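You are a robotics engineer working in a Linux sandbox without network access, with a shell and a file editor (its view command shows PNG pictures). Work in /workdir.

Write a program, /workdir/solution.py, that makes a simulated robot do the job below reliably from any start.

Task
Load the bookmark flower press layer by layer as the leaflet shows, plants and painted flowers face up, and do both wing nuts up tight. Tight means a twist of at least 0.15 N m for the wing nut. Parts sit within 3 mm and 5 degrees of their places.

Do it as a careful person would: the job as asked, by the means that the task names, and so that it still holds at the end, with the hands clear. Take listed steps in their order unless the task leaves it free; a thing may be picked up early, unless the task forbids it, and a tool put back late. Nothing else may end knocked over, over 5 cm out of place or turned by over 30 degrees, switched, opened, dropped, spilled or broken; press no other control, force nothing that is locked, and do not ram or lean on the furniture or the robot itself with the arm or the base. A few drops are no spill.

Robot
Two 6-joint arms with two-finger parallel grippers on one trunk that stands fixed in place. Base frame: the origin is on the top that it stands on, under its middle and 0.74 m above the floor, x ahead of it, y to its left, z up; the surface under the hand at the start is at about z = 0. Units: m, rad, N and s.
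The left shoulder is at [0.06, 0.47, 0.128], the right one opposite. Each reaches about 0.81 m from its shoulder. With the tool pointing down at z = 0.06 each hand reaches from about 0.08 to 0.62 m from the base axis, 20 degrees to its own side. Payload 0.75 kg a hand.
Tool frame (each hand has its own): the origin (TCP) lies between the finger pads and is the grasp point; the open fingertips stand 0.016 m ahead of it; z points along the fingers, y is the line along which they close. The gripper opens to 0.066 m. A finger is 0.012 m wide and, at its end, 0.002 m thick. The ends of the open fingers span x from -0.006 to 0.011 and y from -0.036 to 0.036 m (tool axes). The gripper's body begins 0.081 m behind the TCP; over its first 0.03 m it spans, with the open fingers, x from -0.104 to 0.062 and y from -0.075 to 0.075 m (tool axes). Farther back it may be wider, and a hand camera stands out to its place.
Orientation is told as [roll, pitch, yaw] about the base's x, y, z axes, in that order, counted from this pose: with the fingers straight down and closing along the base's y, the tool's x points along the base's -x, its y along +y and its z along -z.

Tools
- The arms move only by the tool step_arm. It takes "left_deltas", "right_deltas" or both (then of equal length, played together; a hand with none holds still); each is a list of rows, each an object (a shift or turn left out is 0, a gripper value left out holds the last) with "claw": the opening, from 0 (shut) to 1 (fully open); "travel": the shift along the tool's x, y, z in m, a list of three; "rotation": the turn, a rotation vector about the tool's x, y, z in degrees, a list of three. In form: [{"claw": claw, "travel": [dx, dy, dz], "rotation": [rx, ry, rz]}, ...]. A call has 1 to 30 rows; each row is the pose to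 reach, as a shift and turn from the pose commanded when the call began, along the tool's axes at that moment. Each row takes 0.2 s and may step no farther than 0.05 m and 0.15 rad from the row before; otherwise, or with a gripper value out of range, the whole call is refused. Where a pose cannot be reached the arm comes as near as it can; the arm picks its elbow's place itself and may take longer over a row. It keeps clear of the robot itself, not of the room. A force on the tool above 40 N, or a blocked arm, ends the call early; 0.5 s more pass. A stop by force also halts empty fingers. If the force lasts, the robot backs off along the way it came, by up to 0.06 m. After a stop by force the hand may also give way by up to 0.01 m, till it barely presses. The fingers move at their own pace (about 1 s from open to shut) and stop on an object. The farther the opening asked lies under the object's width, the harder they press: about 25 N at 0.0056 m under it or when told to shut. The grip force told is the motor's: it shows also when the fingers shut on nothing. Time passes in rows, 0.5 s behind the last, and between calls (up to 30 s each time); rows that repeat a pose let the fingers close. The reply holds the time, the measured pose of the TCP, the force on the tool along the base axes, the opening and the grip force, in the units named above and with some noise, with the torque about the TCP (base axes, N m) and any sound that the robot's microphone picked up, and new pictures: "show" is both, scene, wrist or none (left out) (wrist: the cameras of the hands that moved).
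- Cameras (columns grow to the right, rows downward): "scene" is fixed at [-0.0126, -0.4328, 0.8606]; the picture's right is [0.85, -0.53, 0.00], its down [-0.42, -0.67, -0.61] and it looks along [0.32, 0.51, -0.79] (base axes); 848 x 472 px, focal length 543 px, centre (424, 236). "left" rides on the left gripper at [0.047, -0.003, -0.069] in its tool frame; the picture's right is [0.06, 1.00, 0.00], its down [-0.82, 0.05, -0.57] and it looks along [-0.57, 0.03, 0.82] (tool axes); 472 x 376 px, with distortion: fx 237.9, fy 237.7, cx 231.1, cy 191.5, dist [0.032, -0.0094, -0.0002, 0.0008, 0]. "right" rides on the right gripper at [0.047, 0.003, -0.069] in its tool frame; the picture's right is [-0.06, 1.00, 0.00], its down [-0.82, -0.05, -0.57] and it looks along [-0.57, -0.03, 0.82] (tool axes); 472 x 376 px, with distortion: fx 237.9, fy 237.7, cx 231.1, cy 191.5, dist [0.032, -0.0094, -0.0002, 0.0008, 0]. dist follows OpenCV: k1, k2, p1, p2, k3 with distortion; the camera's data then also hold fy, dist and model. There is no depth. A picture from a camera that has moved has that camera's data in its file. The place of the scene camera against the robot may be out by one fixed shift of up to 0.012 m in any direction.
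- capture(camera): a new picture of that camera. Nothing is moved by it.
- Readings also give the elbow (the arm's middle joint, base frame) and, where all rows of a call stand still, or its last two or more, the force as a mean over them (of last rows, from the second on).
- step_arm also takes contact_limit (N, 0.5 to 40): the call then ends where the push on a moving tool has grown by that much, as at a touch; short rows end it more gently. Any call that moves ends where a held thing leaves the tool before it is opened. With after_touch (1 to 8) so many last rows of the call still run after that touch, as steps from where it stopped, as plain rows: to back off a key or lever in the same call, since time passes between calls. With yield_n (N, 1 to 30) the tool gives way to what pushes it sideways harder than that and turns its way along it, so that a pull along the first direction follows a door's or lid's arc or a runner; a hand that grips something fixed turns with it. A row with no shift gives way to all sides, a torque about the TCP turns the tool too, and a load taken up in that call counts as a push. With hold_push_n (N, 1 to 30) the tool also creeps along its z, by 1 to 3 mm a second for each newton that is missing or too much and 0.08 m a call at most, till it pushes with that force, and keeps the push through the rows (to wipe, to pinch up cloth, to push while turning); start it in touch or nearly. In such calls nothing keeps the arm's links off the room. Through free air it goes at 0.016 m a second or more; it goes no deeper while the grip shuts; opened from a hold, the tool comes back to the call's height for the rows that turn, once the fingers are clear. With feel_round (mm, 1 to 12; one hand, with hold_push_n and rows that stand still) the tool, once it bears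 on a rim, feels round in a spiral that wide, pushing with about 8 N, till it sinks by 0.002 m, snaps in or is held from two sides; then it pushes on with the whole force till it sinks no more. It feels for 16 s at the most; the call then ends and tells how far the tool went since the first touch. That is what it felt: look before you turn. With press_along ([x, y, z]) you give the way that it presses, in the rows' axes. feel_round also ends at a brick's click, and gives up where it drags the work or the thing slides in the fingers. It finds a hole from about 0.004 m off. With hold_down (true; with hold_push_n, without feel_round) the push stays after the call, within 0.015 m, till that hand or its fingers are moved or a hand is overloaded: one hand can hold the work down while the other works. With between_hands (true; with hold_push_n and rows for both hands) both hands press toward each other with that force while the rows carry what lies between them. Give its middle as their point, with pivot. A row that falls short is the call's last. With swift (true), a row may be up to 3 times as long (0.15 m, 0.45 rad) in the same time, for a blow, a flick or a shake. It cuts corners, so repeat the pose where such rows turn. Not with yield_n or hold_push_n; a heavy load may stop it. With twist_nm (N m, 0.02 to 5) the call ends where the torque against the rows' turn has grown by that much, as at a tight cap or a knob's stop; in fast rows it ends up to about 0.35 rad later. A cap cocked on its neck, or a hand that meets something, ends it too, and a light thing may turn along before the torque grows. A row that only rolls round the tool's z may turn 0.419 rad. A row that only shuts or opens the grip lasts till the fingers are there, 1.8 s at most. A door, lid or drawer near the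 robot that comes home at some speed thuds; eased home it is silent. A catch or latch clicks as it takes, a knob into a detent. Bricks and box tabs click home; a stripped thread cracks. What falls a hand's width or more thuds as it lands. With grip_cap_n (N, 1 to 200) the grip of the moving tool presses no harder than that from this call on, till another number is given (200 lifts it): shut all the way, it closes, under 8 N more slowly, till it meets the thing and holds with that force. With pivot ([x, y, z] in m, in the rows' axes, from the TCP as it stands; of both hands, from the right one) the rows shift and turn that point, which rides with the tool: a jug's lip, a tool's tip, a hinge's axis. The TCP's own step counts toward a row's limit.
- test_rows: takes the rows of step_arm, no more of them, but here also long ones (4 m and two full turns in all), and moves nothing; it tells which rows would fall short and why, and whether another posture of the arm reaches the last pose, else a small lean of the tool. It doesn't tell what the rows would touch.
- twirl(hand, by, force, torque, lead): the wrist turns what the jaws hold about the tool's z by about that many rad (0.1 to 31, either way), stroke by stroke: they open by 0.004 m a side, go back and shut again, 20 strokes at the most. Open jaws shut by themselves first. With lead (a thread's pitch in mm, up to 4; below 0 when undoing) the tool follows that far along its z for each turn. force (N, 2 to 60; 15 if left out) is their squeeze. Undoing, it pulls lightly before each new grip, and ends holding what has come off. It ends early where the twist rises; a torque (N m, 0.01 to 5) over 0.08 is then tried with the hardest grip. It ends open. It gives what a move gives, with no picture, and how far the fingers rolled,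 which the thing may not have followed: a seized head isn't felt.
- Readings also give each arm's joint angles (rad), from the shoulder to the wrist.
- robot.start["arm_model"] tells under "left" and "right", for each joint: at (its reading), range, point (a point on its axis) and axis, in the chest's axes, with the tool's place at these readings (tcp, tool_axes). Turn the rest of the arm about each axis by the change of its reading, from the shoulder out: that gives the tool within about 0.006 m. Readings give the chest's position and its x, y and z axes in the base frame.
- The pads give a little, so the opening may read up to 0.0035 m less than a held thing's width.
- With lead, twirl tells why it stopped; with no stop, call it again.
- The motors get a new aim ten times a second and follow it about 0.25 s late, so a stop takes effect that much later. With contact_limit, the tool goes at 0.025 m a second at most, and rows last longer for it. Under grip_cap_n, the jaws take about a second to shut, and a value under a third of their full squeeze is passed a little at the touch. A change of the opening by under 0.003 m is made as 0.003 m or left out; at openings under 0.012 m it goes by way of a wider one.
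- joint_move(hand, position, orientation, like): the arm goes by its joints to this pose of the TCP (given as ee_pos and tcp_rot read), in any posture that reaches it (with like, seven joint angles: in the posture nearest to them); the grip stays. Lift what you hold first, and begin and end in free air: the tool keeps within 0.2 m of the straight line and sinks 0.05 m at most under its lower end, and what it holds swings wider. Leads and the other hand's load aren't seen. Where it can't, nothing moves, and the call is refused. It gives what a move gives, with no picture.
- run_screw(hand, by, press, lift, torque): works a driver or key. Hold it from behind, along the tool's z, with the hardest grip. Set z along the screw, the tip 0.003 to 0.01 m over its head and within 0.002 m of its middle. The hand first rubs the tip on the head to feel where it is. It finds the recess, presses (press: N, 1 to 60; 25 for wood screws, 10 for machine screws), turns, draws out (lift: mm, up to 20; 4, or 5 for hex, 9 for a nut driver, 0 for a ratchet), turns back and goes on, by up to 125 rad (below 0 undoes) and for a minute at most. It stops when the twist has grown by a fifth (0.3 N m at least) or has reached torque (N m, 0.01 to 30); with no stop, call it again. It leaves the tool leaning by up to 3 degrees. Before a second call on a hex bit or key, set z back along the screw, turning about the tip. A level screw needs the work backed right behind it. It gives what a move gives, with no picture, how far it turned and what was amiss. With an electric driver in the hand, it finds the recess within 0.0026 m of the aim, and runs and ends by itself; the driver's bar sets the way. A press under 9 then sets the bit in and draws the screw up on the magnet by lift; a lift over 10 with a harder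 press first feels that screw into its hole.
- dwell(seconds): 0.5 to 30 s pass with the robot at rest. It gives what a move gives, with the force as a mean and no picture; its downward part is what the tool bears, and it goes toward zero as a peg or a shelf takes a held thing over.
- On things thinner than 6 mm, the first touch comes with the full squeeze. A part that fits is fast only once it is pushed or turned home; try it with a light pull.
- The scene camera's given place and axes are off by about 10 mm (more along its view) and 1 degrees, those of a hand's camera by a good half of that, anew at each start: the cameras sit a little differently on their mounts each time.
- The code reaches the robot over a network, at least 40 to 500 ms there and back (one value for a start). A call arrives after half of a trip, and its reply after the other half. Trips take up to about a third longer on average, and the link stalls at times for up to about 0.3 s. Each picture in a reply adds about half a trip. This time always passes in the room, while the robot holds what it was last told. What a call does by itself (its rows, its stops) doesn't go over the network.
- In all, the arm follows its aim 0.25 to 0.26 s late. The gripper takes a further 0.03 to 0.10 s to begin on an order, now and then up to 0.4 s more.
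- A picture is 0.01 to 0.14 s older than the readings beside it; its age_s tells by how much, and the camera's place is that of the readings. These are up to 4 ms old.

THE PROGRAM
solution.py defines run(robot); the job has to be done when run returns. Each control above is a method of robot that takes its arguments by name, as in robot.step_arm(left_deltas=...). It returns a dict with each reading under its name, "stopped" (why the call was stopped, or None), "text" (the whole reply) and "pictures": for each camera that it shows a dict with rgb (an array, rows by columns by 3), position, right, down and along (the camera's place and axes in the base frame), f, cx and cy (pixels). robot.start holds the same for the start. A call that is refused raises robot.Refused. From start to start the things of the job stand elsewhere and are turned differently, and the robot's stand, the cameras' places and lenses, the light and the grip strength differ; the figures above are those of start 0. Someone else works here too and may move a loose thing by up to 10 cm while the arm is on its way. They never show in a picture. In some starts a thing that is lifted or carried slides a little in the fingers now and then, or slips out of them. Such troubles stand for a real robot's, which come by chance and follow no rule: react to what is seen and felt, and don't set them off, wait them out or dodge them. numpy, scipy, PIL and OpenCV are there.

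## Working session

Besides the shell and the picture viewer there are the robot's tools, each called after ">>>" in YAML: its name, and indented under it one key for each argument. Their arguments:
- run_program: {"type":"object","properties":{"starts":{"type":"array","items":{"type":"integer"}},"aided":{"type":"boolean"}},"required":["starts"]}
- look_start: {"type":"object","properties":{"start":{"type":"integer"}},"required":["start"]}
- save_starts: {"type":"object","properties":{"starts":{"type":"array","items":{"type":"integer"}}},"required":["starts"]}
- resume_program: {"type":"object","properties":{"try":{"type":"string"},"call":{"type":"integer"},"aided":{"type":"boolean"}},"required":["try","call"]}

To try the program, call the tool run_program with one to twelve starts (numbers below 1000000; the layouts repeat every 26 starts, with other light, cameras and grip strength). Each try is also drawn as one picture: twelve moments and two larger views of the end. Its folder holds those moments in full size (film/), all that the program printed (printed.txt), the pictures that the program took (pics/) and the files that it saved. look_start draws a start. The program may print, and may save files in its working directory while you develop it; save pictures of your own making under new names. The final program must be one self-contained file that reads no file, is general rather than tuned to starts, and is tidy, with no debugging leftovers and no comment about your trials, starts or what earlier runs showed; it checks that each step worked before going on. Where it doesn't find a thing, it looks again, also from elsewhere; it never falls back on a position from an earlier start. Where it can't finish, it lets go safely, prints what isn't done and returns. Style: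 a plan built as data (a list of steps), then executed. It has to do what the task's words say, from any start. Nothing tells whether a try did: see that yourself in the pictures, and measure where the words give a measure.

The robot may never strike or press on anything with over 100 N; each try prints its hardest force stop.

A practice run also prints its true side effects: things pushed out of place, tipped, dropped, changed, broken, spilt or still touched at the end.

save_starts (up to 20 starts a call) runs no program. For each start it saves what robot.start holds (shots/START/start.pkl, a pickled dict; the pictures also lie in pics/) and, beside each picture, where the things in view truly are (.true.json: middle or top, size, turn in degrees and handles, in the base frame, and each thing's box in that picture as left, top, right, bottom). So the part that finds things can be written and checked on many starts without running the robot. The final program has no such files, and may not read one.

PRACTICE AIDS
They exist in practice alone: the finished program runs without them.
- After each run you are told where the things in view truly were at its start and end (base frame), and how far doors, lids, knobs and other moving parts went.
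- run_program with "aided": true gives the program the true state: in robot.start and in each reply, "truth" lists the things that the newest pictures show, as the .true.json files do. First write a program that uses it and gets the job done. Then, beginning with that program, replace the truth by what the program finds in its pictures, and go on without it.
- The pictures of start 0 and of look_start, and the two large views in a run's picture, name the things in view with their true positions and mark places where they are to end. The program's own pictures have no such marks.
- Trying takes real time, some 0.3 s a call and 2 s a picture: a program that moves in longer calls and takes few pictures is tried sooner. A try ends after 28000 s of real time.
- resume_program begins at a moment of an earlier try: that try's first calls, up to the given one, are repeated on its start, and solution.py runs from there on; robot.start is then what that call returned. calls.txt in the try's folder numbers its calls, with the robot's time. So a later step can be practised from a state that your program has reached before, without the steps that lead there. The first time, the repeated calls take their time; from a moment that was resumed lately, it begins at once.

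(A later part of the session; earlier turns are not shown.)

```bash
cd /workdir; cat src/a_geom.py src/b_view.py src/h_arm.py
```

```text
import copy
import itertools
import os
import pickle

import cv2
import numpy as np
from scipy import ndimage
from scipy.spatial.transform import Rotation


# ---------------------------------------------------------------- geometry

TOOL_DOWN = np.diag([-1.0, 1.0, -1.0])
FULL_GAP = 0.066
TIP = 0.016


def unit(v):
    v = np.asarray(v, float)
    return v / np.maximum(np.linalg.norm(v, axis=-1, keepdims=True), 1e-12)


def turn(vector):
    return Rotation.from_rotvec(vector).as_matrix()


def turn_of(matrix):
    return Rotation.from_matrix(matrix[:3, :3]).as_rotvec()


def frame(rotation=None, origin=(0.0, 0.0, 0.0)):
    pose = np.eye(4)
    if rotation is not None:
        pose[:3, :3] = rotation
    pose[:3, 3] = origin
    return pose


def flat_frame(x, y, z, yaw):
    return frame(turn([0.0, 0.0, yaw]), (x, y, z))


def shifted(pose, shift):
    return frame(pose[:3, :3], pose[:3, 3] + shift)


def inverse(pose):
    return frame(pose[:3, :3].T, -pose[:3, :3].T @ pose[:3, 3])


def apply(pose, points):
    return np.asarray(points, float) @ pose[:3, :3].T + pose[:3, 3]


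def nudged(pose, change):
    """The pose shifted by change[:3] and turned about its own origin by change[3:], in the outer axes."""
    return frame(turn(change[3:]) @ pose[:3, :3], pose[:3, 3] + change[:3])


def difference(pose, other):
    """The change that nudges other into pose."""
    return np.r_[pose[:3, 3] - other[:3, 3], turn_of(pose[:3, :3] @ other[:3, :3].T)]


def yaw_of(pose):
    return float(np.arctan2(pose[1, 0], pose[0, 0]))


def wrap(angle, period=2 * np.pi):
    return (angle + period / 2) % period - period / 2


def angle_between(a, b):
    return float(np.arccos(np.clip(unit(a) @ unit(b), -1.0, 1.0)))


def robust_fit(residuals, state, update, steps, scales, prior=None):
    """Gauss-Newton with a Cauchy loss; gives the state and its covariance.

    residuals(state) are the errors, update(state, change) moves the state, steps are small
    changes for the derivatives, scales are the loss widths of the successive rounds and
    prior(state) gives further errors, which are not made robust.
    """
    size = len(steps)
    normal = np.eye(size)
    for scale in scales:
        nearby = [update(state, change) for change in np.diag(steps)]
        error = residuals(state)
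        slope = np.stack([residuals(s) - error for s in nearby], 1) / steps
        weight = 1.0 / (1.0 + (error / scale) ** 2)
        normal = slope.T @ (slope * weight[:, None]) + 1e-9 * np.eye(size)
        pull = slope.T @ (weight * error)
        if prior is not None:
            error = prior(state)
            slope = np.stack([prior(s) - error for s in nearby], 1) / steps
            normal += slope.T @ slope
            pull += slope.T @ error
        state = update(state, -np.linalg.solve(normal, pull))
    return state, np.linalg.inv(normal)


POSE_STEPS = np.array([1e-5, 1e-5, 1e-5, 1e-4, 1e-4, 1e-4])


class Chain:
    """Kinematics of one arm, in the base frame."""

    JOINTS = [0, 1, 3, 4, 5, 6]

    def __init__(self, model, chest):
        self.home = np.array(model['at'])[self.JOINTS]
        self.limits = np.array(model['range'])[self.JOINTS]
        self.points = apply(chest, np.array(model['point'])[self.JOINTS])
        self.axes = unit(np.array(model['axis'])[self.JOINTS]) @ chest[:3, :3].T
        axes = Rotation.from_matrix(np.array(model['tool_axes']).T).as_matrix()
        self.tool = chest @ frame(axes, model['tcp'])

    def links(self, joints):
        """The tool's pose, and a point and the direction of each joint's axis."""
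        moved, lines = np.eye(4), []
        for point, axis, rotation in zip(self.points, self.axes, turn(self.axes * (joints - self.home)[:, None])):
            lines.append((apply(moved, point), moved[:3, :3] @ axis))
            moved = moved @ frame(rotation, point - rotation @ point)
        return (moved @ self.tool, *np.array(lines).transpose(1, 0, 2))

    def forward(self, joints):
        return self.links(joints)[0]

    def solve(self, target, joints):
        """The joints for a tool pose, searched from the given ones; None where there are none."""
        joints = np.array(joints, float)
        for _ in range(60):
            pose, points, axes = self.links(joints)
            slope = np.hstack([np.cross(axes, pose[:3, 3] - points), axes]).T
            error = difference(target, pose)
            if np.abs(error).max() < 2e-6:
                return joints
            change = slope.T @ np.linalg.solve(slope @ slope.T + 1e-6 * np.eye(6), error)
            joints += change * min(1.0, 0.35 / np.abs(change).max())
            joints[:5] = np.clip(joints[:5], self.limits[:5, 0], self.limits[:5, 1])
        return None


# ---------------------------------------------------------------- pictures

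class View:
    """One picture with its lens; pose is the camera's frame (right, down, along) on the mat."""

    def __init__(self, picture):
        self.rgb = np.asarray(picture['rgb'])[..., :3].astype(np.float32)
        self.height, self.width = self.rgb.shape[:2]
        self.focal = np.array([picture['f'], picture.get('fy', picture['f'])], float)
        self.centre = np.array([picture['cx'], picture['cy']], float) - 0.5
        self.dist = np.array(picture.get('dist', np.zeros(5)), float)
        axes = np.array([picture['right'], picture['down'], picture['along']], float).T
        self.told = frame(Rotation.from_matrix(axes).as_matrix(), picture['position'])
        self.pose = self.told
        self.hidden = np.zeros((self.height, self.width), np.uint8)

    def copy(self):
        twin = copy.copy(self)
        twin.hidden = self.hidden.copy()
        return twin

    def _distort(self, xy):
        k1, k2, p1, p2, k3 = self.dist
        x, y = xy[..., 0], xy[..., 1]
        r2 = np.minimum(x * x + y * y, 2.5)
        gain = 1 + r2 * (k1 + r2 * (k2 + r2 * k3))
        return np.stack([x * gain + 2 * p1 * x * y + p2 * (r2 + 2 * x * x),
                         y * gain + p1 * (r2 + 2 * y * y) + 2 * p2 * x * y], -1)

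    def pixels(self, points):
        """Where points given in the camera's frame show."""
        points = np.asarray(points, float)
        return self._distort(points[..., :2] / np.maximum(points[..., 2:], 1e-3)) * self.focal + self.centre

    def project(self, points):
        return self.pixels(apply(inverse(self.pose), points))

    def rays(self, pixels):
        """Directions in the camera's frame, with a depth of one."""
        seen = (np.asarray(pixels, float) - self.centre) / self.focal
        xy = seen.copy()
        for _ in range(5):
            xy += seen - self._distort(xy)
        return np.concatenate([xy, np.ones_like(xy[..., :1])], -1)

    def on_level(self, pixels, z):
        rays = self.rays(pixels) @ self.pose[:3, :3].T
        return self.pose[:3, 3] + rays * (z - self.pose[2, 3]) / np.minimum(rays[..., 2:], -1e-3)

    def inside(self, pixels, margin=2):
        return ((pixels >= margin) & (pixels <= [self.width - 1 - margin, self.height - 1 - margin])).all(-1)

    def clear(self, pixels):
        """Which pixels lie in the picture and are not hidden."""
        at = np.clip(np.round(pixels), 0, [self.width - 1, self.height - 1]).astype(int)
        return self.inside(pixels) & (self.hidden[at[..., 1], at[..., 0]] == 0)

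    def hide(self, outline, margin=3):
        corners = np.round(np.clip(outline, -3000, 3000)).astype(np.int32)
        cv2.fillPoly(self.hidden, [corners], 1)
        cv2.polylines(self.hidden, [corners], True, 1, 2 * margin)


def sample(image, pixels):
    """Bilinear reading of an image at pixel places of any shape."""
    where = [pixels[..., 1], pixels[..., 0]]
    if image.ndim == 2:
        return ndimage.map_coordinates(image, where, output=np.float32, order=1, mode='nearest')
    return np.stack([sample(image[..., k], pixels) for k in range(image.shape[2])], -1)


def blueness(rgb):
    return (rgb[..., 2] - rgb[..., 0]) / (rgb[..., 2] + rgb[..., 0] + 20.0)


def is_mat(rgb):
    return (blueness(rgb) > 0.2) & (rgb[..., 2] > 1.1 * rgb[..., 1]) & (rgb[..., 1] > 1.15 * rgb[..., 0])


def is_table(rgb):
    return (rgb[..., 1] > 1.07 * rgb[..., 0]) & (rgb[..., 1] > 1.0 * rgb[..., 2]) & (rgb[..., 2] > 0.75 * rgb[..., 1])


def line_points(view):
    """Points on the mat's thin pale lines, with the direction across the line at each."""
    image = view.rgb[..., 0] + 0.5 * view.rgb[..., 1]
    dx, dy, dxx, dxy, dyy = (ndimage.gaussian_filter(image, 1.2, order=order)
                             for order in ((0, 1), (1, 0), (0, 2), (1, 1), (2, 0)))
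    bend = (dxx + dyy) / 2 - np.hypot((dxx - dyy) / 2, dxy)
    rows, cols = np.nonzero(bend < -1.3)
    at = rows, cols
    angle = 0.5 * np.arctan2(2 * dxy[at], dxx[at] - dyy[at]) + np.pi / 2
    across = np.stack([np.cos(angle), np.sin(angle)], 1)
    offset = -(dx[at] * across[:, 0] + dy[at] * across[:, 1]) / bend[at]
    points = np.stack([cols, rows], 1) + offset[:, None] * across
    keep = (np.abs(offset) < 0.55) & view.inside(points, 4) & (dxx[at] + dyy[at] - bend[at] > 0.4 * bend[at])
    points, across = points[keep], across[keep]
    soft = cv2.GaussianBlur(view.rgb, (0, 0), 0.8)
    one, two = sample(soft, points + 4 * across), sample(soft, points - 4 * across)
    keep = (np.minimum(blueness(one), blueness(two)) > 0.17) & (np.minimum(one[:, 2], two[:, 2]) > 35)
    keep &= np.abs(one[:, 2] - two[:, 2]) < 0.12 * (one[:, 2] + two[:, 2])
    return points[keep], across[keep]


# ---------------------------------------------------------------- the arms

class Trouble(Exception):
    """A step did not work out; the message says how."""


TRAVEL_HEIGHT = 0.108


def tool_at(origin, heading, lean=0.0):
    """A tool pose with the fingers down and its camera looking toward heading; lean tips the fingers that way."""
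    return frame(turn([0, 0, heading]) @ turn([0, -lean, 0]) @ TOOL_DOWN, origin)


class Arm:
    """One arm, moved in the mat's frame.

    Every picture of the grid refines a filter over the arm's place against the mat, the offsets of its
    joints and the seat of its camera, so that the readings give the true pose between pictures.
    """

    DRAG = np.array([0.003, 0.012, 0.005, 0.002, 0.003, 0.004])
    SCATTER = np.array([0.001, 0.002, 0.0015, 0.0025, 0.003, 0.002])
    SAG = np.array([0.0, -0.017, -0.007, 0.0, 0.0, 0.0])

    def __init__(self, rig, hand):
        start = rig.robot.start
        self.rig, self.hand = rig, hand
        self.side = 1 if hand == 'left' else -1
        self.chain = Chain(start['arm_model'][hand], frame(np.array(start['chest axes']).T, start['chest position']))
        self.place = np.eye(4)
        self.offsets = np.zeros(6)
        self.mount = None
        self.cover = None
        self.sag = self.SAG.copy()
        self.read(start)
        pose, _, axes = self.chain.links(self.joints)
        self.clockwise = np.sign(axes[5] @ pose[:3, 2])
        self.aim = self.joints + self.sag
        self.looked_from = self.joints

    def read(self, reply):
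        self.told = frame(Rotation.from_euler('xyz', reply[self.hand + '_tcp_rot']).as_matrix() @ TOOL_DOWN,
                          reply[self.hand + '_ee_pos'])
        rough = np.array(reply[self.hand + '_joint angles'])[Chain.JOINTS]
        fine = self.chain.solve(self.told, rough)
        self.joints = fine if fine is not None and np.abs(fine - rough).max() < 0.012 else rough
        self.gap = reply[self.hand + '_finger_gap']
        self.force = np.array(reply[self.hand + '_contact_force'])
        self.twist = -float(self.told[:3, 2] @ reply[self.hand + '_torque'])

    def pose_at(self, joints):
        return self.place @ self.chain.forward(joints + self.offsets)

    @property
    def pose(self):
        return self.pose_at(self.joints)

    def joints_for(self, target, near=None):
        """The readings at which the tool truly is at target; None where it can't be."""
        local = inverse(self.place) @ target
        if near is None:
            out = local[:2, 3] - self.chain.points[0, :2]
            swing = np.arctan2(out[1], out[0]) * self.chain.axes[0, 2]
            near = np.array([swing, 0.2, 1.5, 0.0, 1.4, 0.0])
        joints = self.chain.solve(local, near + self.offsets)
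        return None if joints is None else joints - self.offsets

    def slack(self, target):
        """How far (rad) the joints stay from their ends and from a stretched elbow at target."""
        joints = self.joints_for(target)
        if joints is None:
            return -1.0
        joints[5] = wrap(joints[5])
        room = np.minimum(joints - self.chain.limits[:, 0], self.chain.limits[:, 1] - joints)
        return float(min(room.min(), joints[2] - 0.35, joints[4] - 0.25, 1.9 - abs(joints[3])))

    def hull(self, target, gap):
        """Points over the fingers, the gripper and the forearm with the tool at target."""
        points = apply(target, np.vstack([finger_points(gap), BODY]))
        joints = self.joints_for(target)
        if joints is None:
            return points
        elbow, wrist = apply(self.place, self.chain.links(joints + self.offsets)[1][[2, 4]])
        forearm = np.linspace(elbow, wrist, 10)[:, None] + 0.035 * np.vstack([np.eye(3), -np.eye(3)])
        return np.vstack([points, forearm.reshape(-1, 3)])

    # ------------------------------------------------------------ seeing

    def picture(self, reply=None):
        if reply is None:
            reply = self.rig.call('capture', camera=self.hand)
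        return View(reply['pictures'][self.hand])

    def calibrate(self, view):
        """Seats the camera by the fingertips and the arm by the mat; tells whether both were made out."""
        mount, mount_cover, share = fit_mount([(view, self.gap)], inverse(self.told) @ view.told)
        if share < 0.7:
            return False
        hide_fingers(view, mount, self.gap)
        camera = Grid(view).first_fix(self.told @ mount)
        if camera is None:
            return False
        place = camera @ inverse(self.told @ mount)
        self.mount = mount
        self.place = flat_frame(0, 0, 0, yaw_of(place))
        self.place[:2, 3] = camera[:2, 3] - (self.place @ self.told @ mount)[:2, 3]
        self.cover = np.diag(np.square([0.03, 0.03, 0.002, 0.005, 0.005, 0.06,
                                        0.025, 0.015, 0.015, 0.035, 0.03, 0.05] + [0.0] * 6))
        self.cover[12:, 12:] = mount_cover
        self._absorb(camera, np.diag(np.square([0.002] * 3 + [0.005] * 3)))
        return True

    def _changed(self, change):
        return nudged(self.place, change[:6]), self.offsets + change[6:12], nudged(self.mount, change[12:])

    def _camera(self):
        """Where the filter puts the camera, and how that depends on the filter's state."""
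        camera = self.pose @ self.mount
        columns = []
        for change in 1e-5 * np.eye(18):
            place, offsets, mount = self._changed(change)
            columns.append(difference(place @ self.chain.forward(self.joints + offsets) @ mount, camera) / 1e-5)
        return camera, np.array(columns).T

    def _absorb(self, seen, noise):
        cover = self.cover
        change = np.zeros(18)
        for _ in range(3):
            camera, slope = self._camera()
            gain = cover @ slope.T @ np.linalg.inv(slope @ cover @ slope.T + noise)
            step = gain @ (difference(seen, camera) + slope @ change) - change
            self.place, self.offsets, self.mount = self._changed(step)
            change += step
        self.cover = (np.eye(18) - gain @ slope) @ cover

    def look(self, reply=None):
        """A new picture, with the camera's true pose."""
        view = self.picture(reply)
        hide_fingers(view, self.mount, self.gap)
        drift = 0.0004 + 0.001 * min(np.abs(self.joints - self.looked_from).max(), 1.0)
        self.looked_from = self.joints
        self.cover[6:12, 6:12] += drift ** 2 * np.eye(6)
        guess, slope = self._camera()
        doubt = slope @ self.cover @ slope.T
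        seen, cover, count = Grid(view).locate(guess, 2 * np.sqrt(np.diag(doubt)) + ([0.003] * 3 + [0.012] * 3))
        noise = 0.5 * cover + np.diag(np.square([0.0001] * 3 + [0.0005] * 3))
        surprise = difference(seen, guess)
        odd = surprise @ np.linalg.solve(doubt + noise, surprise)
        view.on_grid = count >= 150 and np.linalg.norm(surprise[:3]) < 0.022
        if view.on_grid:
            if odd > 30:
                self.cover[6:12, 6:12] += drift ** 2 * min(odd / 6, 100) * np.eye(6)
            self._absorb(seen, noise)
        view.pose = self.pose @ self.mount
        view.tool = self.pose
        trace('look', self.hand, 'n', count, 'surprise', surprise * 1e3, 'odd %.0f' % odd, 'tool', view.tool[:3, 3] * 1e3, view=view)
        return view

    # ------------------------------------------------------------ moving

    def send(self, aims, claw=None, show=False, **options):
        """Plays rows of joint aims; raises Trouble where the arm is stopped or falls short."""
        reply = None
        for first in range(0, len(aims), 30):
            origin = inverse(self.chain.forward(self.aim))
            rows = []
            for aim in aims[first:first + 30]:
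                step = origin @ self.chain.forward(aim)
                rows.append({'travel': step[:3, 3].tolist(), 'rotation': np.degrees(turn_of(step)).tolist()})
                if claw is not None:
                    rows[-1]['claw'] = float(np.clip(claw / FULL_GAP, 0.0, 1.0))
            last = first + 30 >= len(aims)
            reply = self.rig.call('step_arm', show='wrist' if show and last else 'none',
                                  **{self.hand + '_deltas': rows}, **options)
            self.aim = np.array(aims[first:first + 30][-1])
            trace_joints(self, rows)
            short = [key for key in reply if 'out of reach' in key]
            if reply['stopped'] or short:
                self.aim = self.joints.copy()
                raise Trouble(f"the {self.hand} arm stopped: {reply['stopped'] or reply[short[0]]}")
        return reply

    def path(self, targets, pace):
        """Readings along straight lines through the targets, a row apart."""
        joints, pose, rows = self.joints, self.pose, []
        for target in targets:
            goal = self.joints_for(target)
            if goal is not None:
                goal[5] = wrap(goal[5])
            if goal is None or abs(goal[5]) > self.chain.limits[5, 1] - 0.02:
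                raise Trouble(f'the {self.hand} arm cannot reach {np.round(target[:3, 3], 3)}')
            swept = [self.pose_at(joints + (goal - joints) * k / 8) for k in range(9)]
            turned = max(np.linalg.norm(difference(a, b)[3:]) for a, b in zip(swept, swept[1:])) * 8
            count = int(np.ceil(max(np.linalg.norm(target[:3, 3] - pose[:3, 3]) / pace, turned / 0.115, 1)))
            for share in np.arange(1, count + 1) / count:
                between = joints + (goal - joints) * share
                on_line = frame(self.pose_at(between)[:3, :3], pose[:3, 3] + (target - pose)[:3, 3] * share)
                exact = self.joints_for(on_line, between)
                rows.append(between if exact is None else exact)
            joints, pose = goal, target
        return rows

    def follow(self, rows, hold=1, **options):
        """Leads the joints through these readings, with their friction made up for."""
        before, aims = self.joints, []
        reached, lead = before, np.clip(self.aim - before - self.sag, -self.DRAG, self.DRAG)
        way = np.zeros(6)
        for joints in rows:
            moving = np.abs(joints - reached) > 0.5 * self.SCATTER
            way = np.where(moving, np.sign(joints - reached), way)
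            lead = np.where(moving, way * self.DRAG, lead)
            reached = np.where(moving, joints, reached)
            aims.append(reached + self.sag + lead)
        reply = self.send(aims + aims[-1:] * hold, **options)
        slid = (self.joints - before) * way > 2 * self.SCATTER
        self.sag += 0.4 * slid * np.clip(self.aim - self.joints - lead - self.sag, -0.01, 0.01)
        return reply

    def go(self, *targets, pace=0.035, **options):
        return self.follow(self.path(targets, pace), **options)

    def rise(self, height, **options):
        """Lifts the tool straight up till its point is at this height."""
        if self.pose[2, 3] < height - 0.004:
            return self.go(shifted(self.pose, [0, 0, height - self.pose[2, 3]]), **options)

    def over_to(self, target, look=True, **options):
        """Goes to a pose by way of free air, and looks there."""
        height = max(TRAVEL_HEIGHT, min(target[2, 3], self.pose[2, 3]))
        stops = [shifted(pose, [0, 0, height - pose[2, 3]]) for pose in (self.pose, target) if pose[2, 3] < height - 0.004]
        if np.linalg.norm((target - self.pose)[:2, 3]) < 0.015 and np.linalg.norm(difference(target, self.pose)[3:]) < 0.2:
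            stops = []
        return (self.go_and_look if look else self.go)(*stops, target, **options)

    def go_and_look(self, *targets, **options):
        return self.look(self.go(*targets, show=True, hold=2, **options))

    def grip(self, gap, **options):
        return self.send([self.aim] * 3, claw=gap, **options)

    @property
    def roll(self):
        """The last joint's angle, counted clockwise as seen from behind the tool."""
        return self.clockwise * self.joints[5]

    def roll_to(self, roll, pace, hold=2, **options):
        """Turns the last joint alone."""
        goal = np.r_[self.aim[:5], self.clockwise * roll]
        rows = np.linspace(self.aim, goal, int(np.ceil(abs(goal[5] - self.aim[5]) / pace)) + 1)[1:]
        return self.send(list(rows) + [goal] * hold, **options)

    def swivel(self, angle, about, pace, **options):
        """Turns the tool clockwise round an axis that lies this far along its x."""
        axis, aims = self.pose @ frame(None, (about, 0, 0)), []
        for step in np.linspace(0, angle, int(np.ceil(abs(angle) / pace)) + 1)[1:]:
            near = self.joints + np.r_[np.zeros(5), self.clockwise * step]
            joints = self.joints_for(axis @ flat_frame(0, 0, 0, step) @ frame(None, (-about, 0, 0)), near)
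            aims.append(self.aim + (near if joints is None else joints) - self.joints)
        return self.send(aims + aims[-1:], **options)

    def bear_down(self, lead):
        """Aims the shoulder this far (rad) beyond where it would balance, so that the tool presses lightly."""
        self.send([np.r_[self.aim[0], self.joints[1] + self.sag[1] + lead, self.aim[2:]]])

    def sunk(self, joints, points, height):
        """The joints with the shoulder alone turned till the points are at this mean height."""
        joints = joints.copy()
        for _ in range(2):
            here, lower = (apply(self.pose_at(joints + [0, step, 0, 0, 0, 0]), points)[:, 2].mean() for step in (0, 1e-3))
            joints[1] += 1e-3 * (height - here) / (lower - here)
        return joints

    def misfit(self, joints, target, points, limits, above):
        """The errors of points riding with the tool, and of its lean and height, each over its limit."""
        wanted = apply(target, points)
        height = apply(self.pose_at(joints), points)[:, 2].mean() - wanted[:, 2].mean()
        if above:
            joints = self.sunk(joints, points, wanted[:, 2].mean())
        pose = self.pose_at(joints)
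        errors = (apply(pose, points) - wanted) / [limits[0], limits[0], limits[1]]
        return errors, np.r_[difference(pose, target)[3:] / limits[2], (height - above) / (0.55 * above) if above else 0]

    def dip(self, points, height):
        """Lowers the points to a height by the shoulder alone, so that no other joint can slip them aside."""
        for extra in (0.0, 0.001, 0.002):
            start = self.joints
            goal = self.sunk(start, points, height - extra)
            self.follow([start + (goal - start) * share for share in (0.25, 0.5, 0.75, 1.0)])
            if apply(self.pose, points)[:, 2].mean() < height + 0.0008:
                return

    def settle(self, target, points=((0, 0, TIP),), limits=(0.0006, 0.0015, 0.03), above=0.0, tries=24):
        """Nudges the sticky joints till the points are within the limits (sideways, in height, lean).

        With above, the tool stays about that far over the target, placed so that a dip will bring it there.
        """
        boost, asked = np.zeros(6), np.zeros(6)
        for attempt in range(tries + 1):
            errors, lean = self.misfit(self.joints, target, points, limits, above)
            worst = max(np.linalg.norm(errors[:, :2], axis=1).max(), np.abs(errors[:, 2]).max(), np.abs(lean).max())
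            near = worst <= 1.0 + 0.07 * max(0, attempt - 6)
            if near or attempt == tries:
                trace('settle', attempt, 'worst %.2f' % worst)
                return near
            error = np.r_[errors.ravel(), lean]
            slope = np.array([np.concatenate(self.misfit(self.joints + step, target, points, limits, above), None)
                              - error for step in 1e-5 * np.eye(6)]).T / 1e-5
            best, change = np.inf, None
            for chosen in map(np.array, itertools.product((False, True), repeat=6)):
                if chosen.any():
                    step = np.linalg.lstsq(slope[:, chosen], -error, rcond=None)[0]
                    cost = np.sum((error + slope[:, chosen] @ step) ** 2)
                    cost += np.sum((slope * self.SCATTER)[:, chosen] ** 2)
                    if cost < best:
                        best, change = cost, np.zeros(6)
                        change[chosen] = step
            way, before = np.sign(change), self.joints
            boost = np.where(way == asked, np.minimum(boost, 0.012), 0.0)
            aim = np.where(way == 0, self.aim, before + change + self.sag + way * (self.DRAG + boost))
            self.send([(self.aim + aim) / 2, aim])
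            moved = (self.joints - before) * way
            boost = np.where(moved < 0.4 * np.abs(change), boost + 0.8 * self.SCATTER + 0.3 * np.abs(change), 0.0)
            asked = way
            slid = moved > self.SCATTER
            self.sag += 0.3 * slid * np.clip(self.aim - self.joints - way * self.DRAG - self.sag, -0.01, 0.01)

    def reset_to(self, told):
        """Goes by the joints to a pose as the readings give it, after which the aim is known exactly."""
        angles = Rotation.from_matrix(told[:3, :3] @ TOOL_DOWN).as_euler('xyz')
        like = np.insert(self.chain.solve(told, self.joints), 2, 0.0)
        self.rig.call('joint_move', hand=self.hand, position=told[:3, 3].tolist(), orientation=angles.tolist(),
                      like=like.tolist())
        aim = self.chain.solve(told, self.joints)
        self.aim = self.joints + self.sag if aim is None else aim


class Rig:
    """The robot with both its arms."""

    def __init__(self, robot):
        self.robot = robot
        self.arms = {hand: Arm(self, hand) for hand in ('left', 'right')}

    def call(self, control, **arguments):
        try:
            reply = getattr(self.robot, control)(**arguments)
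        except self.robot.Refused as refusal:
            raise Trouble(f'{control} was refused: {refusal}') from refusal
        for arm in self.arms.values():
            if arm.hand + '_ee_pos' in reply:
                arm.read(reply)
        record(control, arguments, reply)
        return reply
```

```bash
cd /workdir; cat src/m_job.py
```

```text
# ---------------------------------------------------------------- the workplace

class Grasp:
    """A way to take a part: by which arm, with the tool where, and how wide the fingers open and close."""

    def __init__(self, arm, tool, part_pose, width, opening, cost=0.0):
        self.arm, self.tool, self.width, self.opening, self.cost = arm, tool, width, opening, cost
        self.held = inverse(tool) @ part_pose


class Bench:
    """What is known of the things on the table, and looking for them."""

    FIRST_LOOKS = [((0.24, 0.27, 0.22), -0.3), ((0.3, 0.24, 0.25), -0.4), ((0.24, 0.33, 0.2), -0.15)]
    SEARCH_LOOKS = [((-0.04, 0.13, 0.17), -1.57, -0.1), ((-0.13, 0.27, 0.22), 0.0, -0.3),
                    ((-0.19, 0.12, 0.2), -1.57, -0.35), ((-0.17, 0.1, 0.2), 0.0, -0.3),
                    ((-0.01, 0.33, 0.2), -1.57, -0.2), ((0.05, 0.12, 0.2), -1.57, -0.3),
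                    ((-0.17, 0.3, 0.2), -1.57, -0.3), ((-0.02, 0.24, 0.22), 0.0, -0.3)]

    def __init__(self, robot):
        self.rig = Rig(robot)
        self.arms = list(self.rig.arms.values())
        self.parts = []
        self.press = None
        self.stack = []
        self.washers = set()
        self.nuts = {}
        self.busy = set()
        self.carried = None

    @property
    def stack_top(self):
        return BASE_TOP + sum(SHAPES[kind].height for kind in self.stack)

    @property
    def top_layer(self):
        return self.stack[-1] if self.stack else 'base'

    def bolt(self, end):
        """The tip of the bolt at the left (1) or right (-1) end of the press."""
        return apply(self.press, [end * HOLE_SPAN / 2, 0, BOLT_TOP - BASE_TOP])

    def calibrate(self):
        for arm in sorted(self.arms, key=lambda a: -a.side * a.told[1, 3]):
            for (x, y, z), lean in self.FIRST_LOOKS:
                arm.reset_to(tool_at((x, y * arm.side, z), 0.0, lean))
                reply = self.rig.call('capture', camera=arm.hand)
                if arm.calibrate(arm.picture(reply)):
                    self.note(arm.look(reply))
                    break
            else:
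                raise Trouble(f'the {arm.hand} camera does not make out the mat')

    # ------------------------------------------------------------ sharing the space

    def rest(self, arm):
        arm.over_to(tool_at((-0.08, 0.36 * arm.side, 0.19), 0.0), look=False)
        self.busy.discard(arm)

    def use(self, arm):
        """Sends the other arm out of the way."""
        for other in self.arms:
            if other is not arm and (other in self.busy or abs(other.pose[1, 3]) < 0.33):
                self.rest(other)
        self.busy.add(arm)

    def blocks(self, arm, without=None):
        """The things to keep clear of."""
        blocks = [LEAFLET, Block(arm.place, (-0.047, -0.047, 0), (0.047, 0.047, 0.06)),
                  Block(arm.place, (-0.022, -0.022, 0), (0.022, 0.022, 1.0))]
        if self.press is not None and without != 'press':
            blocks.append(Block(self.press, (*-BASE.half, -BASE_TOP), (*BASE.half, self.stack_top - BASE_TOP)))
            blocks += [Block(frame(None, self.bolt(end)), (-0.017, -0.017, -BOLT_TOP), (0.017, 0.017, 0.01))
                       for end in (-1, 1)]
        return blocks + [Block(part.pose, *part.shape.box) for part in self.parts if part is not without]

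    def clearance(self, arm, tool, gap, without=None):
        points = arm.hull(tool, gap)
        return min(block.distance(points) for block in self.blocks(arm, without))

    def strain(self, arm, tool, gap, without=None):
        """What it costs to have the tool at a pose: nothing in easy reach and in the clear, endless if impossible."""
        slack = arm.slack(tool)
        if slack < 0.08:
            return np.inf
        room = min(self.clearance(arm, tool, gap, without), apply(tool, BODY)[:, 2].min() - RAIL_TOP)
        return 3 * max(0.0, 0.4 - slack) + 150 * max(0.0, 0.005 - room) if room > 0.001 else np.inf

    # ------------------------------------------------------------ keeping track of things

    def loose(self, part):
        """Whether a sighting is of a loose part on the table, not of the press or the leaflet."""
        place = part.pose[:3, 3]
        if LEAFLET.distance(place[None]) < 0.005 or np.linalg.norm(place - part.view.pose[:3, 3]) > 0.42:
            return False
        if self.press is None:
            return True
        sight = np.linspace(place, part.view.pose[:3, 3], 60)
        press = Block(self.press, (*-BASE.half, -BASE_TOP), (*BASE.half, self.stack_top - BASE_TOP + 0.003))
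        return press.distance(sight) > 0

    def note(self, view, kind=None):
        """Takes in the parts that a picture shows, in place of what was known of those spots."""
        finders = {'washer': [find_washers], 'wing nut': [find_nuts]}.get(kind, [find_slabs, find_washers])
        seen = [part for finder in finders for part in finder(view)]
        if self.press is None:
            self.press = next(find_presses(view, self.top_layer, self.stack_top), None)
        seen = [part for part in seen if self.loose(part)]
        self.parts = seen + [old for old in self.parts if self.loose(old) and
                             all(np.linalg.norm((old.middle - new.middle)[:2]) > 0.015 for new in seen)]
        trace('noted', [(p.kind, np.round(p.pose[:3, 3] * 1e3).tolist()) for p in seen])
        return seen

    def search(self, found, what):
        """Looks round with both hands till found() holds."""
        for (x, y, z), heading, lean in self.SEARCH_LOOKS:
            for arm in sorted(self.arms, key=lambda a: a not in self.busy):
                target = tool_at((x, y * arm.side, z), heading * arm.side, lean)
                if found():
                    return
                if arm.slack(target) > 0.1 and self.clearance(arm, target, FULL_GAP) > 0.01:
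                    self.use(arm)
                    self.note(arm.over_to(target, claw=FULL_GAP), what)
        if not found():
            raise Trouble(f'no {what} is to be seen')

    def known(self, kind):
        self.search(lambda: any(part.kind == kind for part in self.parts), kind)
        return [part for part in self.parts if part.kind == kind]

    def find_press(self):
        self.search(lambda: self.press is not None, 'press')

    def see_press(self, view):
        """Measures the press anew by its top layer and its bolts; tells whether it was made out."""
        view = view.copy()
        for nut in self.nuts.values():
            NUT.hide(view, self.press @ nut)
        shape = THREADED_BOARD if self.washers else SHAPES[self.top_layer]
        known = shifted(self.press, [0, 0, self.stack_top - BASE_TOP])
        top, top_share, _ = fit_outline([view], shape, known, ON_MAT * [0.5, 0.5, 1, 1, 1, 0.4], (8, 4, 2))
        if top_share < 0.6:
            wider = fit_outline([view], shape, known, ON_MAT, (24, 16, 8, 4, 2))
            top, top_share = max((top, top_share), wider[:2], key=lambda fit: fit[1])
        guess = flat_frame(*top[:2, 3], BASE_TOP, yaw_of(top))
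        press, share, cover = fit_outline([view], Bolts(self.stack_top, self.washers), guess,
                                          ON_MAT * [0.12, 0.12, 1, 1, 1, 0.12], (3, 2, 1.5, 1.5))
        trace('press', top[:2, 3] * 1e3, '%.2f' % top_share, press[:2, 3] * 1e3, '%.2f %.2f' % (np.degrees(yaw_of(press)), share), np.sqrt(np.diag(cover))[[0, 1, 5]] * 1e3)
        if top_share < 0.4 or (share < 0.4 and not self.nuts):
            return False
        self.press = press if share >= 0.4 else guess
        return True

    def look_at_press(self, end=0):
        """A picture of the press from nearby, in which it is made out; searches where it has gone."""
        for attempt in range(6):
            self.find_press()
            sides = [end] if end else [-1, 1]
            looks = [(arm, tool_at(self.press[:3, 3] * [1, 1, 0] + [0, 0.045 * side, 0.14 + 0.01 * attempt],
                                   -side * heading, -0.15))
                     for side in sides for arm in self.arms for heading in ((1.57, 0.8), (0.8, 0.0))[attempt % 2]]
            arm, tool = min(looks, key=lambda look: self.strain(*look, FULL_GAP) + 0.1 * (look[0] not in self.busy))
            self.use(arm)
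            view = arm.over_to(tool, claw=FULL_GAP)
            if self.see_press(view):
                return view
            if attempt % 2:
                self.press = None
                self.note(view)
        raise Trouble('the press is not to be made out')


# ---------------------------------------------------------------- layers and washers

class Loader(Bench):
    """Puts the flat parts over the bolts."""

    GRIP = {STRIP: 12, BOARD: 25, WASHER: 12}
    ENTRY = 0.0045

    def seat(self, arm, shape, end, bottom):
        """The pose of a flat part over the bolts, with its underside at this height."""
        if shape is not WASHER:
            return shifted(self.press, [0, 0, bottom + shape.height - BASE_TOP]) @ flat_frame(0, 0, 0, (arm.side > 0) * np.pi)
        return flat_frame(*self.bolt(end)[:2], bottom + shape.height, -arm.side * np.pi / 4)

    def grasps(self, part, end):
        """The ways to take a flat part that let an arm both fetch it and put it over the bolts."""
        shape = part.shape
        if shape is WASHER:
            level = frame(turn(np.cross([0, 0, 1.0], part.pose[:3, 2])), part.pose[:3, 3])
            ways = [(level @ flat_frame(0, 0, 0, yaw), 0.0, 0.1 * abs(yaw)) for yaw in np.radians([0, 30, -30, 60, -60, 90, -90])]
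            depth, opening = 0.005, 0.032
        else:
            offsets = (0.062, 0.075, 0.03) if shape is STRIP else (0.045, 0.062, 0.03, 0.08)
            ways = [(part.pose @ flat_frame(0, 0, 0, yaw), offset, 0.15 * rank)
                    for yaw in (0, np.pi) for rank, offset in enumerate(offsets)]
            depth, opening = 0.009, FULL_GAP
        view = part.view.copy()
        shape.hide(view, part.pose, 2)
        for (pose, offset, cost), lean, arm in itertools.product(ways, (0.0, 0.2, 0.35), self.arms):
            tool = pose @ tool_at((-offset, 0, -depth), 0.0, lean) @ frame(None, (-0.003, 0, -TIP))
            tips = apply(tool, finger_points(opening, [0]))
            tool = shifted(tool, [0, 0, max(0.0, 0.0008 - headroom(tips))])
            grasp = Grasp(arm, tool, pose, 2 * shape.half[1], opening)
            low, high = (self.seat(arm, shape, end, z) @ inverse(grasp.held) for z in (self.stack_top, 0.1))
            swing = abs(wrap(yaw_of(low) - yaw_of(tool)))
            cost += lean + 0.1 * (arm not in self.busy) + max(0.0, swing - 1.2)
            cost += 8 * cluttered(view, np.c_[tips[:, :2], np.full(len(tips), pose[2, 3] - 0.003)])
            yield cost, grasp, (tool, shifted(tool, [0, 0, 0.08]), low, high)

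    def best_grasp(self, part, options):
        """The cheapest of the options whose poses are in easy reach and clear of other things."""
        best = None
        for cost, grasp, poses in sorted(options, key=lambda option: option[0]):
            if best is not None and cost >= best.cost:
                break
            slack = 1.0
            for pose in poses:
                slack = min(slack, grasp.arm.slack(pose)) if slack > 0.08 else slack
            room = self.clearance(grasp.arm, grasp.tool, grasp.opening, part) if slack > 0.08 else 0.0
            grasp.cost = cost + 3 * max(0.0, 0.4 - slack) + 150 * max(0.0, 0.005 - room)
            if room > 0.001 and (best is None or grasp.cost < best.cost):
                best = grasp
        return best

    def go_over(self, kind, end):
        """Brings a hand over a part of this kind, checks that it is still there, and gives the grasp for it."""
        for _ in range(8):
            choices = [(self.best_grasp(part, self.grasps(part, end)), part) for part in self.known(kind)]
            choices = [choice for choice in choices if choice[0] is not None]
            if not choices:
                raise Trouble(f'the {kind} lies where no hand can take it')
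            grasp, part = min(choices, key=lambda c: c[0].cost - end * c[1].pose[1, 3])
            arm = grasp.arm
            self.use(arm)
            self.parts.remove(part)
            view = arm.over_to(shifted(grasp.tool, [0, 0, 0.08]), claw=grasp.opening)
            seen = [new for new in self.note(view, kind)
                    if new.kind == kind and np.linalg.norm((new.pose - part.pose)[:3, 3]) < 0.012]
            grasp = seen and self.best_grasp(seen[0], [o for o in self.grasps(seen[0], end) if o[1].arm is arm])
            if not grasp:
                continue
            pose = grasp.tool @ grasp.held
            closer = arm.over_to(shifted(grasp.tool, [0, 0, 0.024]))
            if fit_outline([closer], part.shape, pose, ON_MAT, (5, 2))[1] > 0.5:
                pose, _ = fit_lying([view, closer], part.shape, pose)
                grasp.tool = pose @ inverse(grasp.held)
                trace('grasp', kind, arm.hand, pose[:3, 3] * 1e3, np.degrees(yaw_of(pose)), 'held', grasp.held[:3, 3] * 1e3, 'cost %.2f' % grasp.cost)
                self.parts.remove(seen[0])
                return grasp
        raise Trouble(f'the {kind} is not where it was seen')

    def close_on(self, grasp, force):
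        """Lowers the open fingers round a part and shuts them."""
        arm, pose = grasp.arm, grasp.tool @ grasp.held
        tips = finger_points(grasp.opening, [0])[[1, 7]]
        arm.settle(shifted(grasp.tool, [0, 0, 0.02]), tips, (0.0015, 0.004, 0.04))
        arm.go(shifted(grasp.tool, [0, 0, 0.001]), pace=0.006)
        arm.settle(grasp.tool, tips, (0.001, 0.0008, 0.04), tries=6)
        if (apply(arm.pose, tips) - apply(grasp.tool, tips))[:, 2].mean() > 0.0025:
            raise Trouble('the fingers do not get down round the part')
        arm.grip(0.0, grip_cap_n=force)
        trace('gripped', arm.gap, 'off', difference(arm.pose, grasp.tool) * 1e3)
        grasp.held = inverse(arm.pose) @ pose
        if abs(arm.gap - grasp.width + 0.001) > 0.0035:
            raise Trouble('the fingers did not close on the part')

    def see_held(self, grasp, shape, view):
        """Measures anew how a part sits in the fingers, since it may have slid."""
        if grasp.arm.gap < grasp.width - 0.005:
            raise Trouble('the part has slipped out of the fingers')
        spread = np.array([0.004, 0.001, 0.005, 0.03, 0.06, 0.02])
        pose, share, _ = fit_outline([view], shape, view.tool @ grasp.held, spread, (8, 4, 2, 1.5), view.tool)
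        for slide, pitch in itertools.product((0, -0.007, 0.007), (0.12, -0.12, 0.26, -0.26, 0)):
            if share < 0.7:
                guess = view.tool @ frame(turn([0, pitch, 0]), (slide, 0, 0.002)) @ grasp.held
                fit = fit_outline([view], shape, guess, 2 * spread, axes=view.tool)
                pose, share = (fit[0], fit[1]) if fit[1] > share else (pose, share)
        held = inverse(view.tool) @ pose
        trace('held', difference(held, grasp.held) * 1e3, '%.2f' % share)
        if share < 0.5:
            raise Trouble('the part in the fingers is not to be made out')
        moved = np.abs(apply(held, shape.holes) - apply(grasp.held, shape.holes)).max()
        grasp.held = held
        return moved

    def thread(self, grasp, shape, end):
        """Lowers a held part till the bolts are in its holes."""
        arm = grasp.arm

        def tool(bottom):
            return self.seat(arm, shape, end, bottom) @ inverse(grasp.held)

        for attempt in range(6):
            aside = [0, 0, 0.03] if shape is WASHER else [-0.06, 0, 0.012]
            view = arm.over_to(shifted(tool(BOLT_TOP + 0.01), aside))
            self.see_held(grasp, shape, view)
            shape.hide(view, view.tool @ grasp.held)
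            if not self.see_press(view):
                raise Trouble('the press is not where it was')
            arm.go(shifted(tool(BOLT_TOP + 0.01), [0, 0, aside[2]]))
            self.see_held(grasp, shape, arm.go_and_look(tool(BOLT_TOP + 0.007), pace=0.008))
            for _ in range(3):
                mouths = apply(grasp.held, shape.mouths())
                arm.settle(tool(BOLT_TOP - 0.001), mouths, (0.0005, 0.0015, 0.035), above=0.005)
                if self.see_held(grasp, shape, arm.look()) < 0.0006:
                    break
            arm.dip(mouths, BOLT_TOP - self.ENTRY)
            self.see_held(grasp, shape, arm.look())
            mouths = apply(arm.pose @ grasp.held, shape.mouths())
            trace('entry', (mouths - apply(self.seat(arm, shape, end, BOLT_TOP), shape.mouths())).ravel() * 1e3, arm.force)
            if mouths[:, 2].max() < BOLT_TOP - 0.0018:
                return
            arm.rise(arm.pose[2, 3] + 0.012, pace=0.004)
        raise Trouble('the holes do not go over the bolts')

    def lower(self, grasp, shape, end):
        """Slides a part down the bolts till the fingers all but touch the stack, and lets it go."""
        arm = grasp.arm
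        entered = self.seat(arm, shape, end, BOLT_TOP) @ inverse(grasp.held)
        lowest = min(apply(entered, finger_points(grasp.width, [0]))[:, 2].min(), BOLT_TOP)
        final = shifted(entered, [0, 0, self.stack_top + 0.0015 - lowest])
        way = arm.pose[2, 3] - final[2, 3]
        for left in np.linspace(way, 0, int(np.ceil(way / 0.013)) + 1)[1:]:
            arm.go(shifted(final, [0, 0, left]), pace=0.003)
            trace('lower', difference(arm.pose, final) * 1e3, arm.force)
        arm.grip(grasp.opening)

    def put_back(self, grasp):
        """Lays a held part down where it was taken from."""
        grasp.arm.over_to(shifted(grasp.tool, [0, 0, 0.02]), look=False)
        grasp.arm.go(shifted(grasp.tool, [0, 0, 0.001]), pace=0.004)

    def lies_in_place(self, view, kind, end):
        """Whether a picture shows the part flat on the stack, round the bolts."""
        shape = SHAPES[kind]
        wanted = self.seat(self.arms[0], shape, end, self.stack_top)
        pose, share, _ = fit_outline([view], shape, wanted, ON_MAT * [0.1, 0.1, 1, 1, 1, 0.1], (4, 3, 2, 1.5))
        errors = apply(pose, shape.holes) - apply(wanted, shape.holes)
        trace('in place?', errors.ravel() * 1e3, '%.2f' % share, shape is WASHER or slab_kind(view, pose))
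        return share > 0.45 and np.abs(errors).max() < 0.0035 and (shape is WASHER or slab_kind(view, pose) == kind)

    def lay(self, kind, end=0):
        """Puts a layer over both bolts, or a washer over the bolt at this end."""
        shape = SHAPES[kind]
        self.find_press()
        grasp = self.go_over(kind, end)
        arm = grasp.arm
        self.close_on(grasp, self.GRIP[shape])
        self.carried = grasp
        self.see_held(grasp, shape, arm.go_and_look(shifted(arm.pose, [0, 0, 0.025]), pace=0.008))
        self.thread(grasp, shape, end)
        self.carried = None
        self.lower(grasp, shape, end)
        view = arm.go_and_look(shifted(arm.pose, [0, 0, TRAVEL_HEIGHT - arm.pose[2, 3]]), pace=0.015)
        if not self.lies_in_place(view, kind, end):
            raise Trouble(f'the {kind} does not lie in its place')
        self.count_in(kind, end)
        self.see_press(view)

    def count_in(self, kind, end):
        if kind == 'washer':
            self.washers.add(end)
        else:
            self.stack.append(kind)
```

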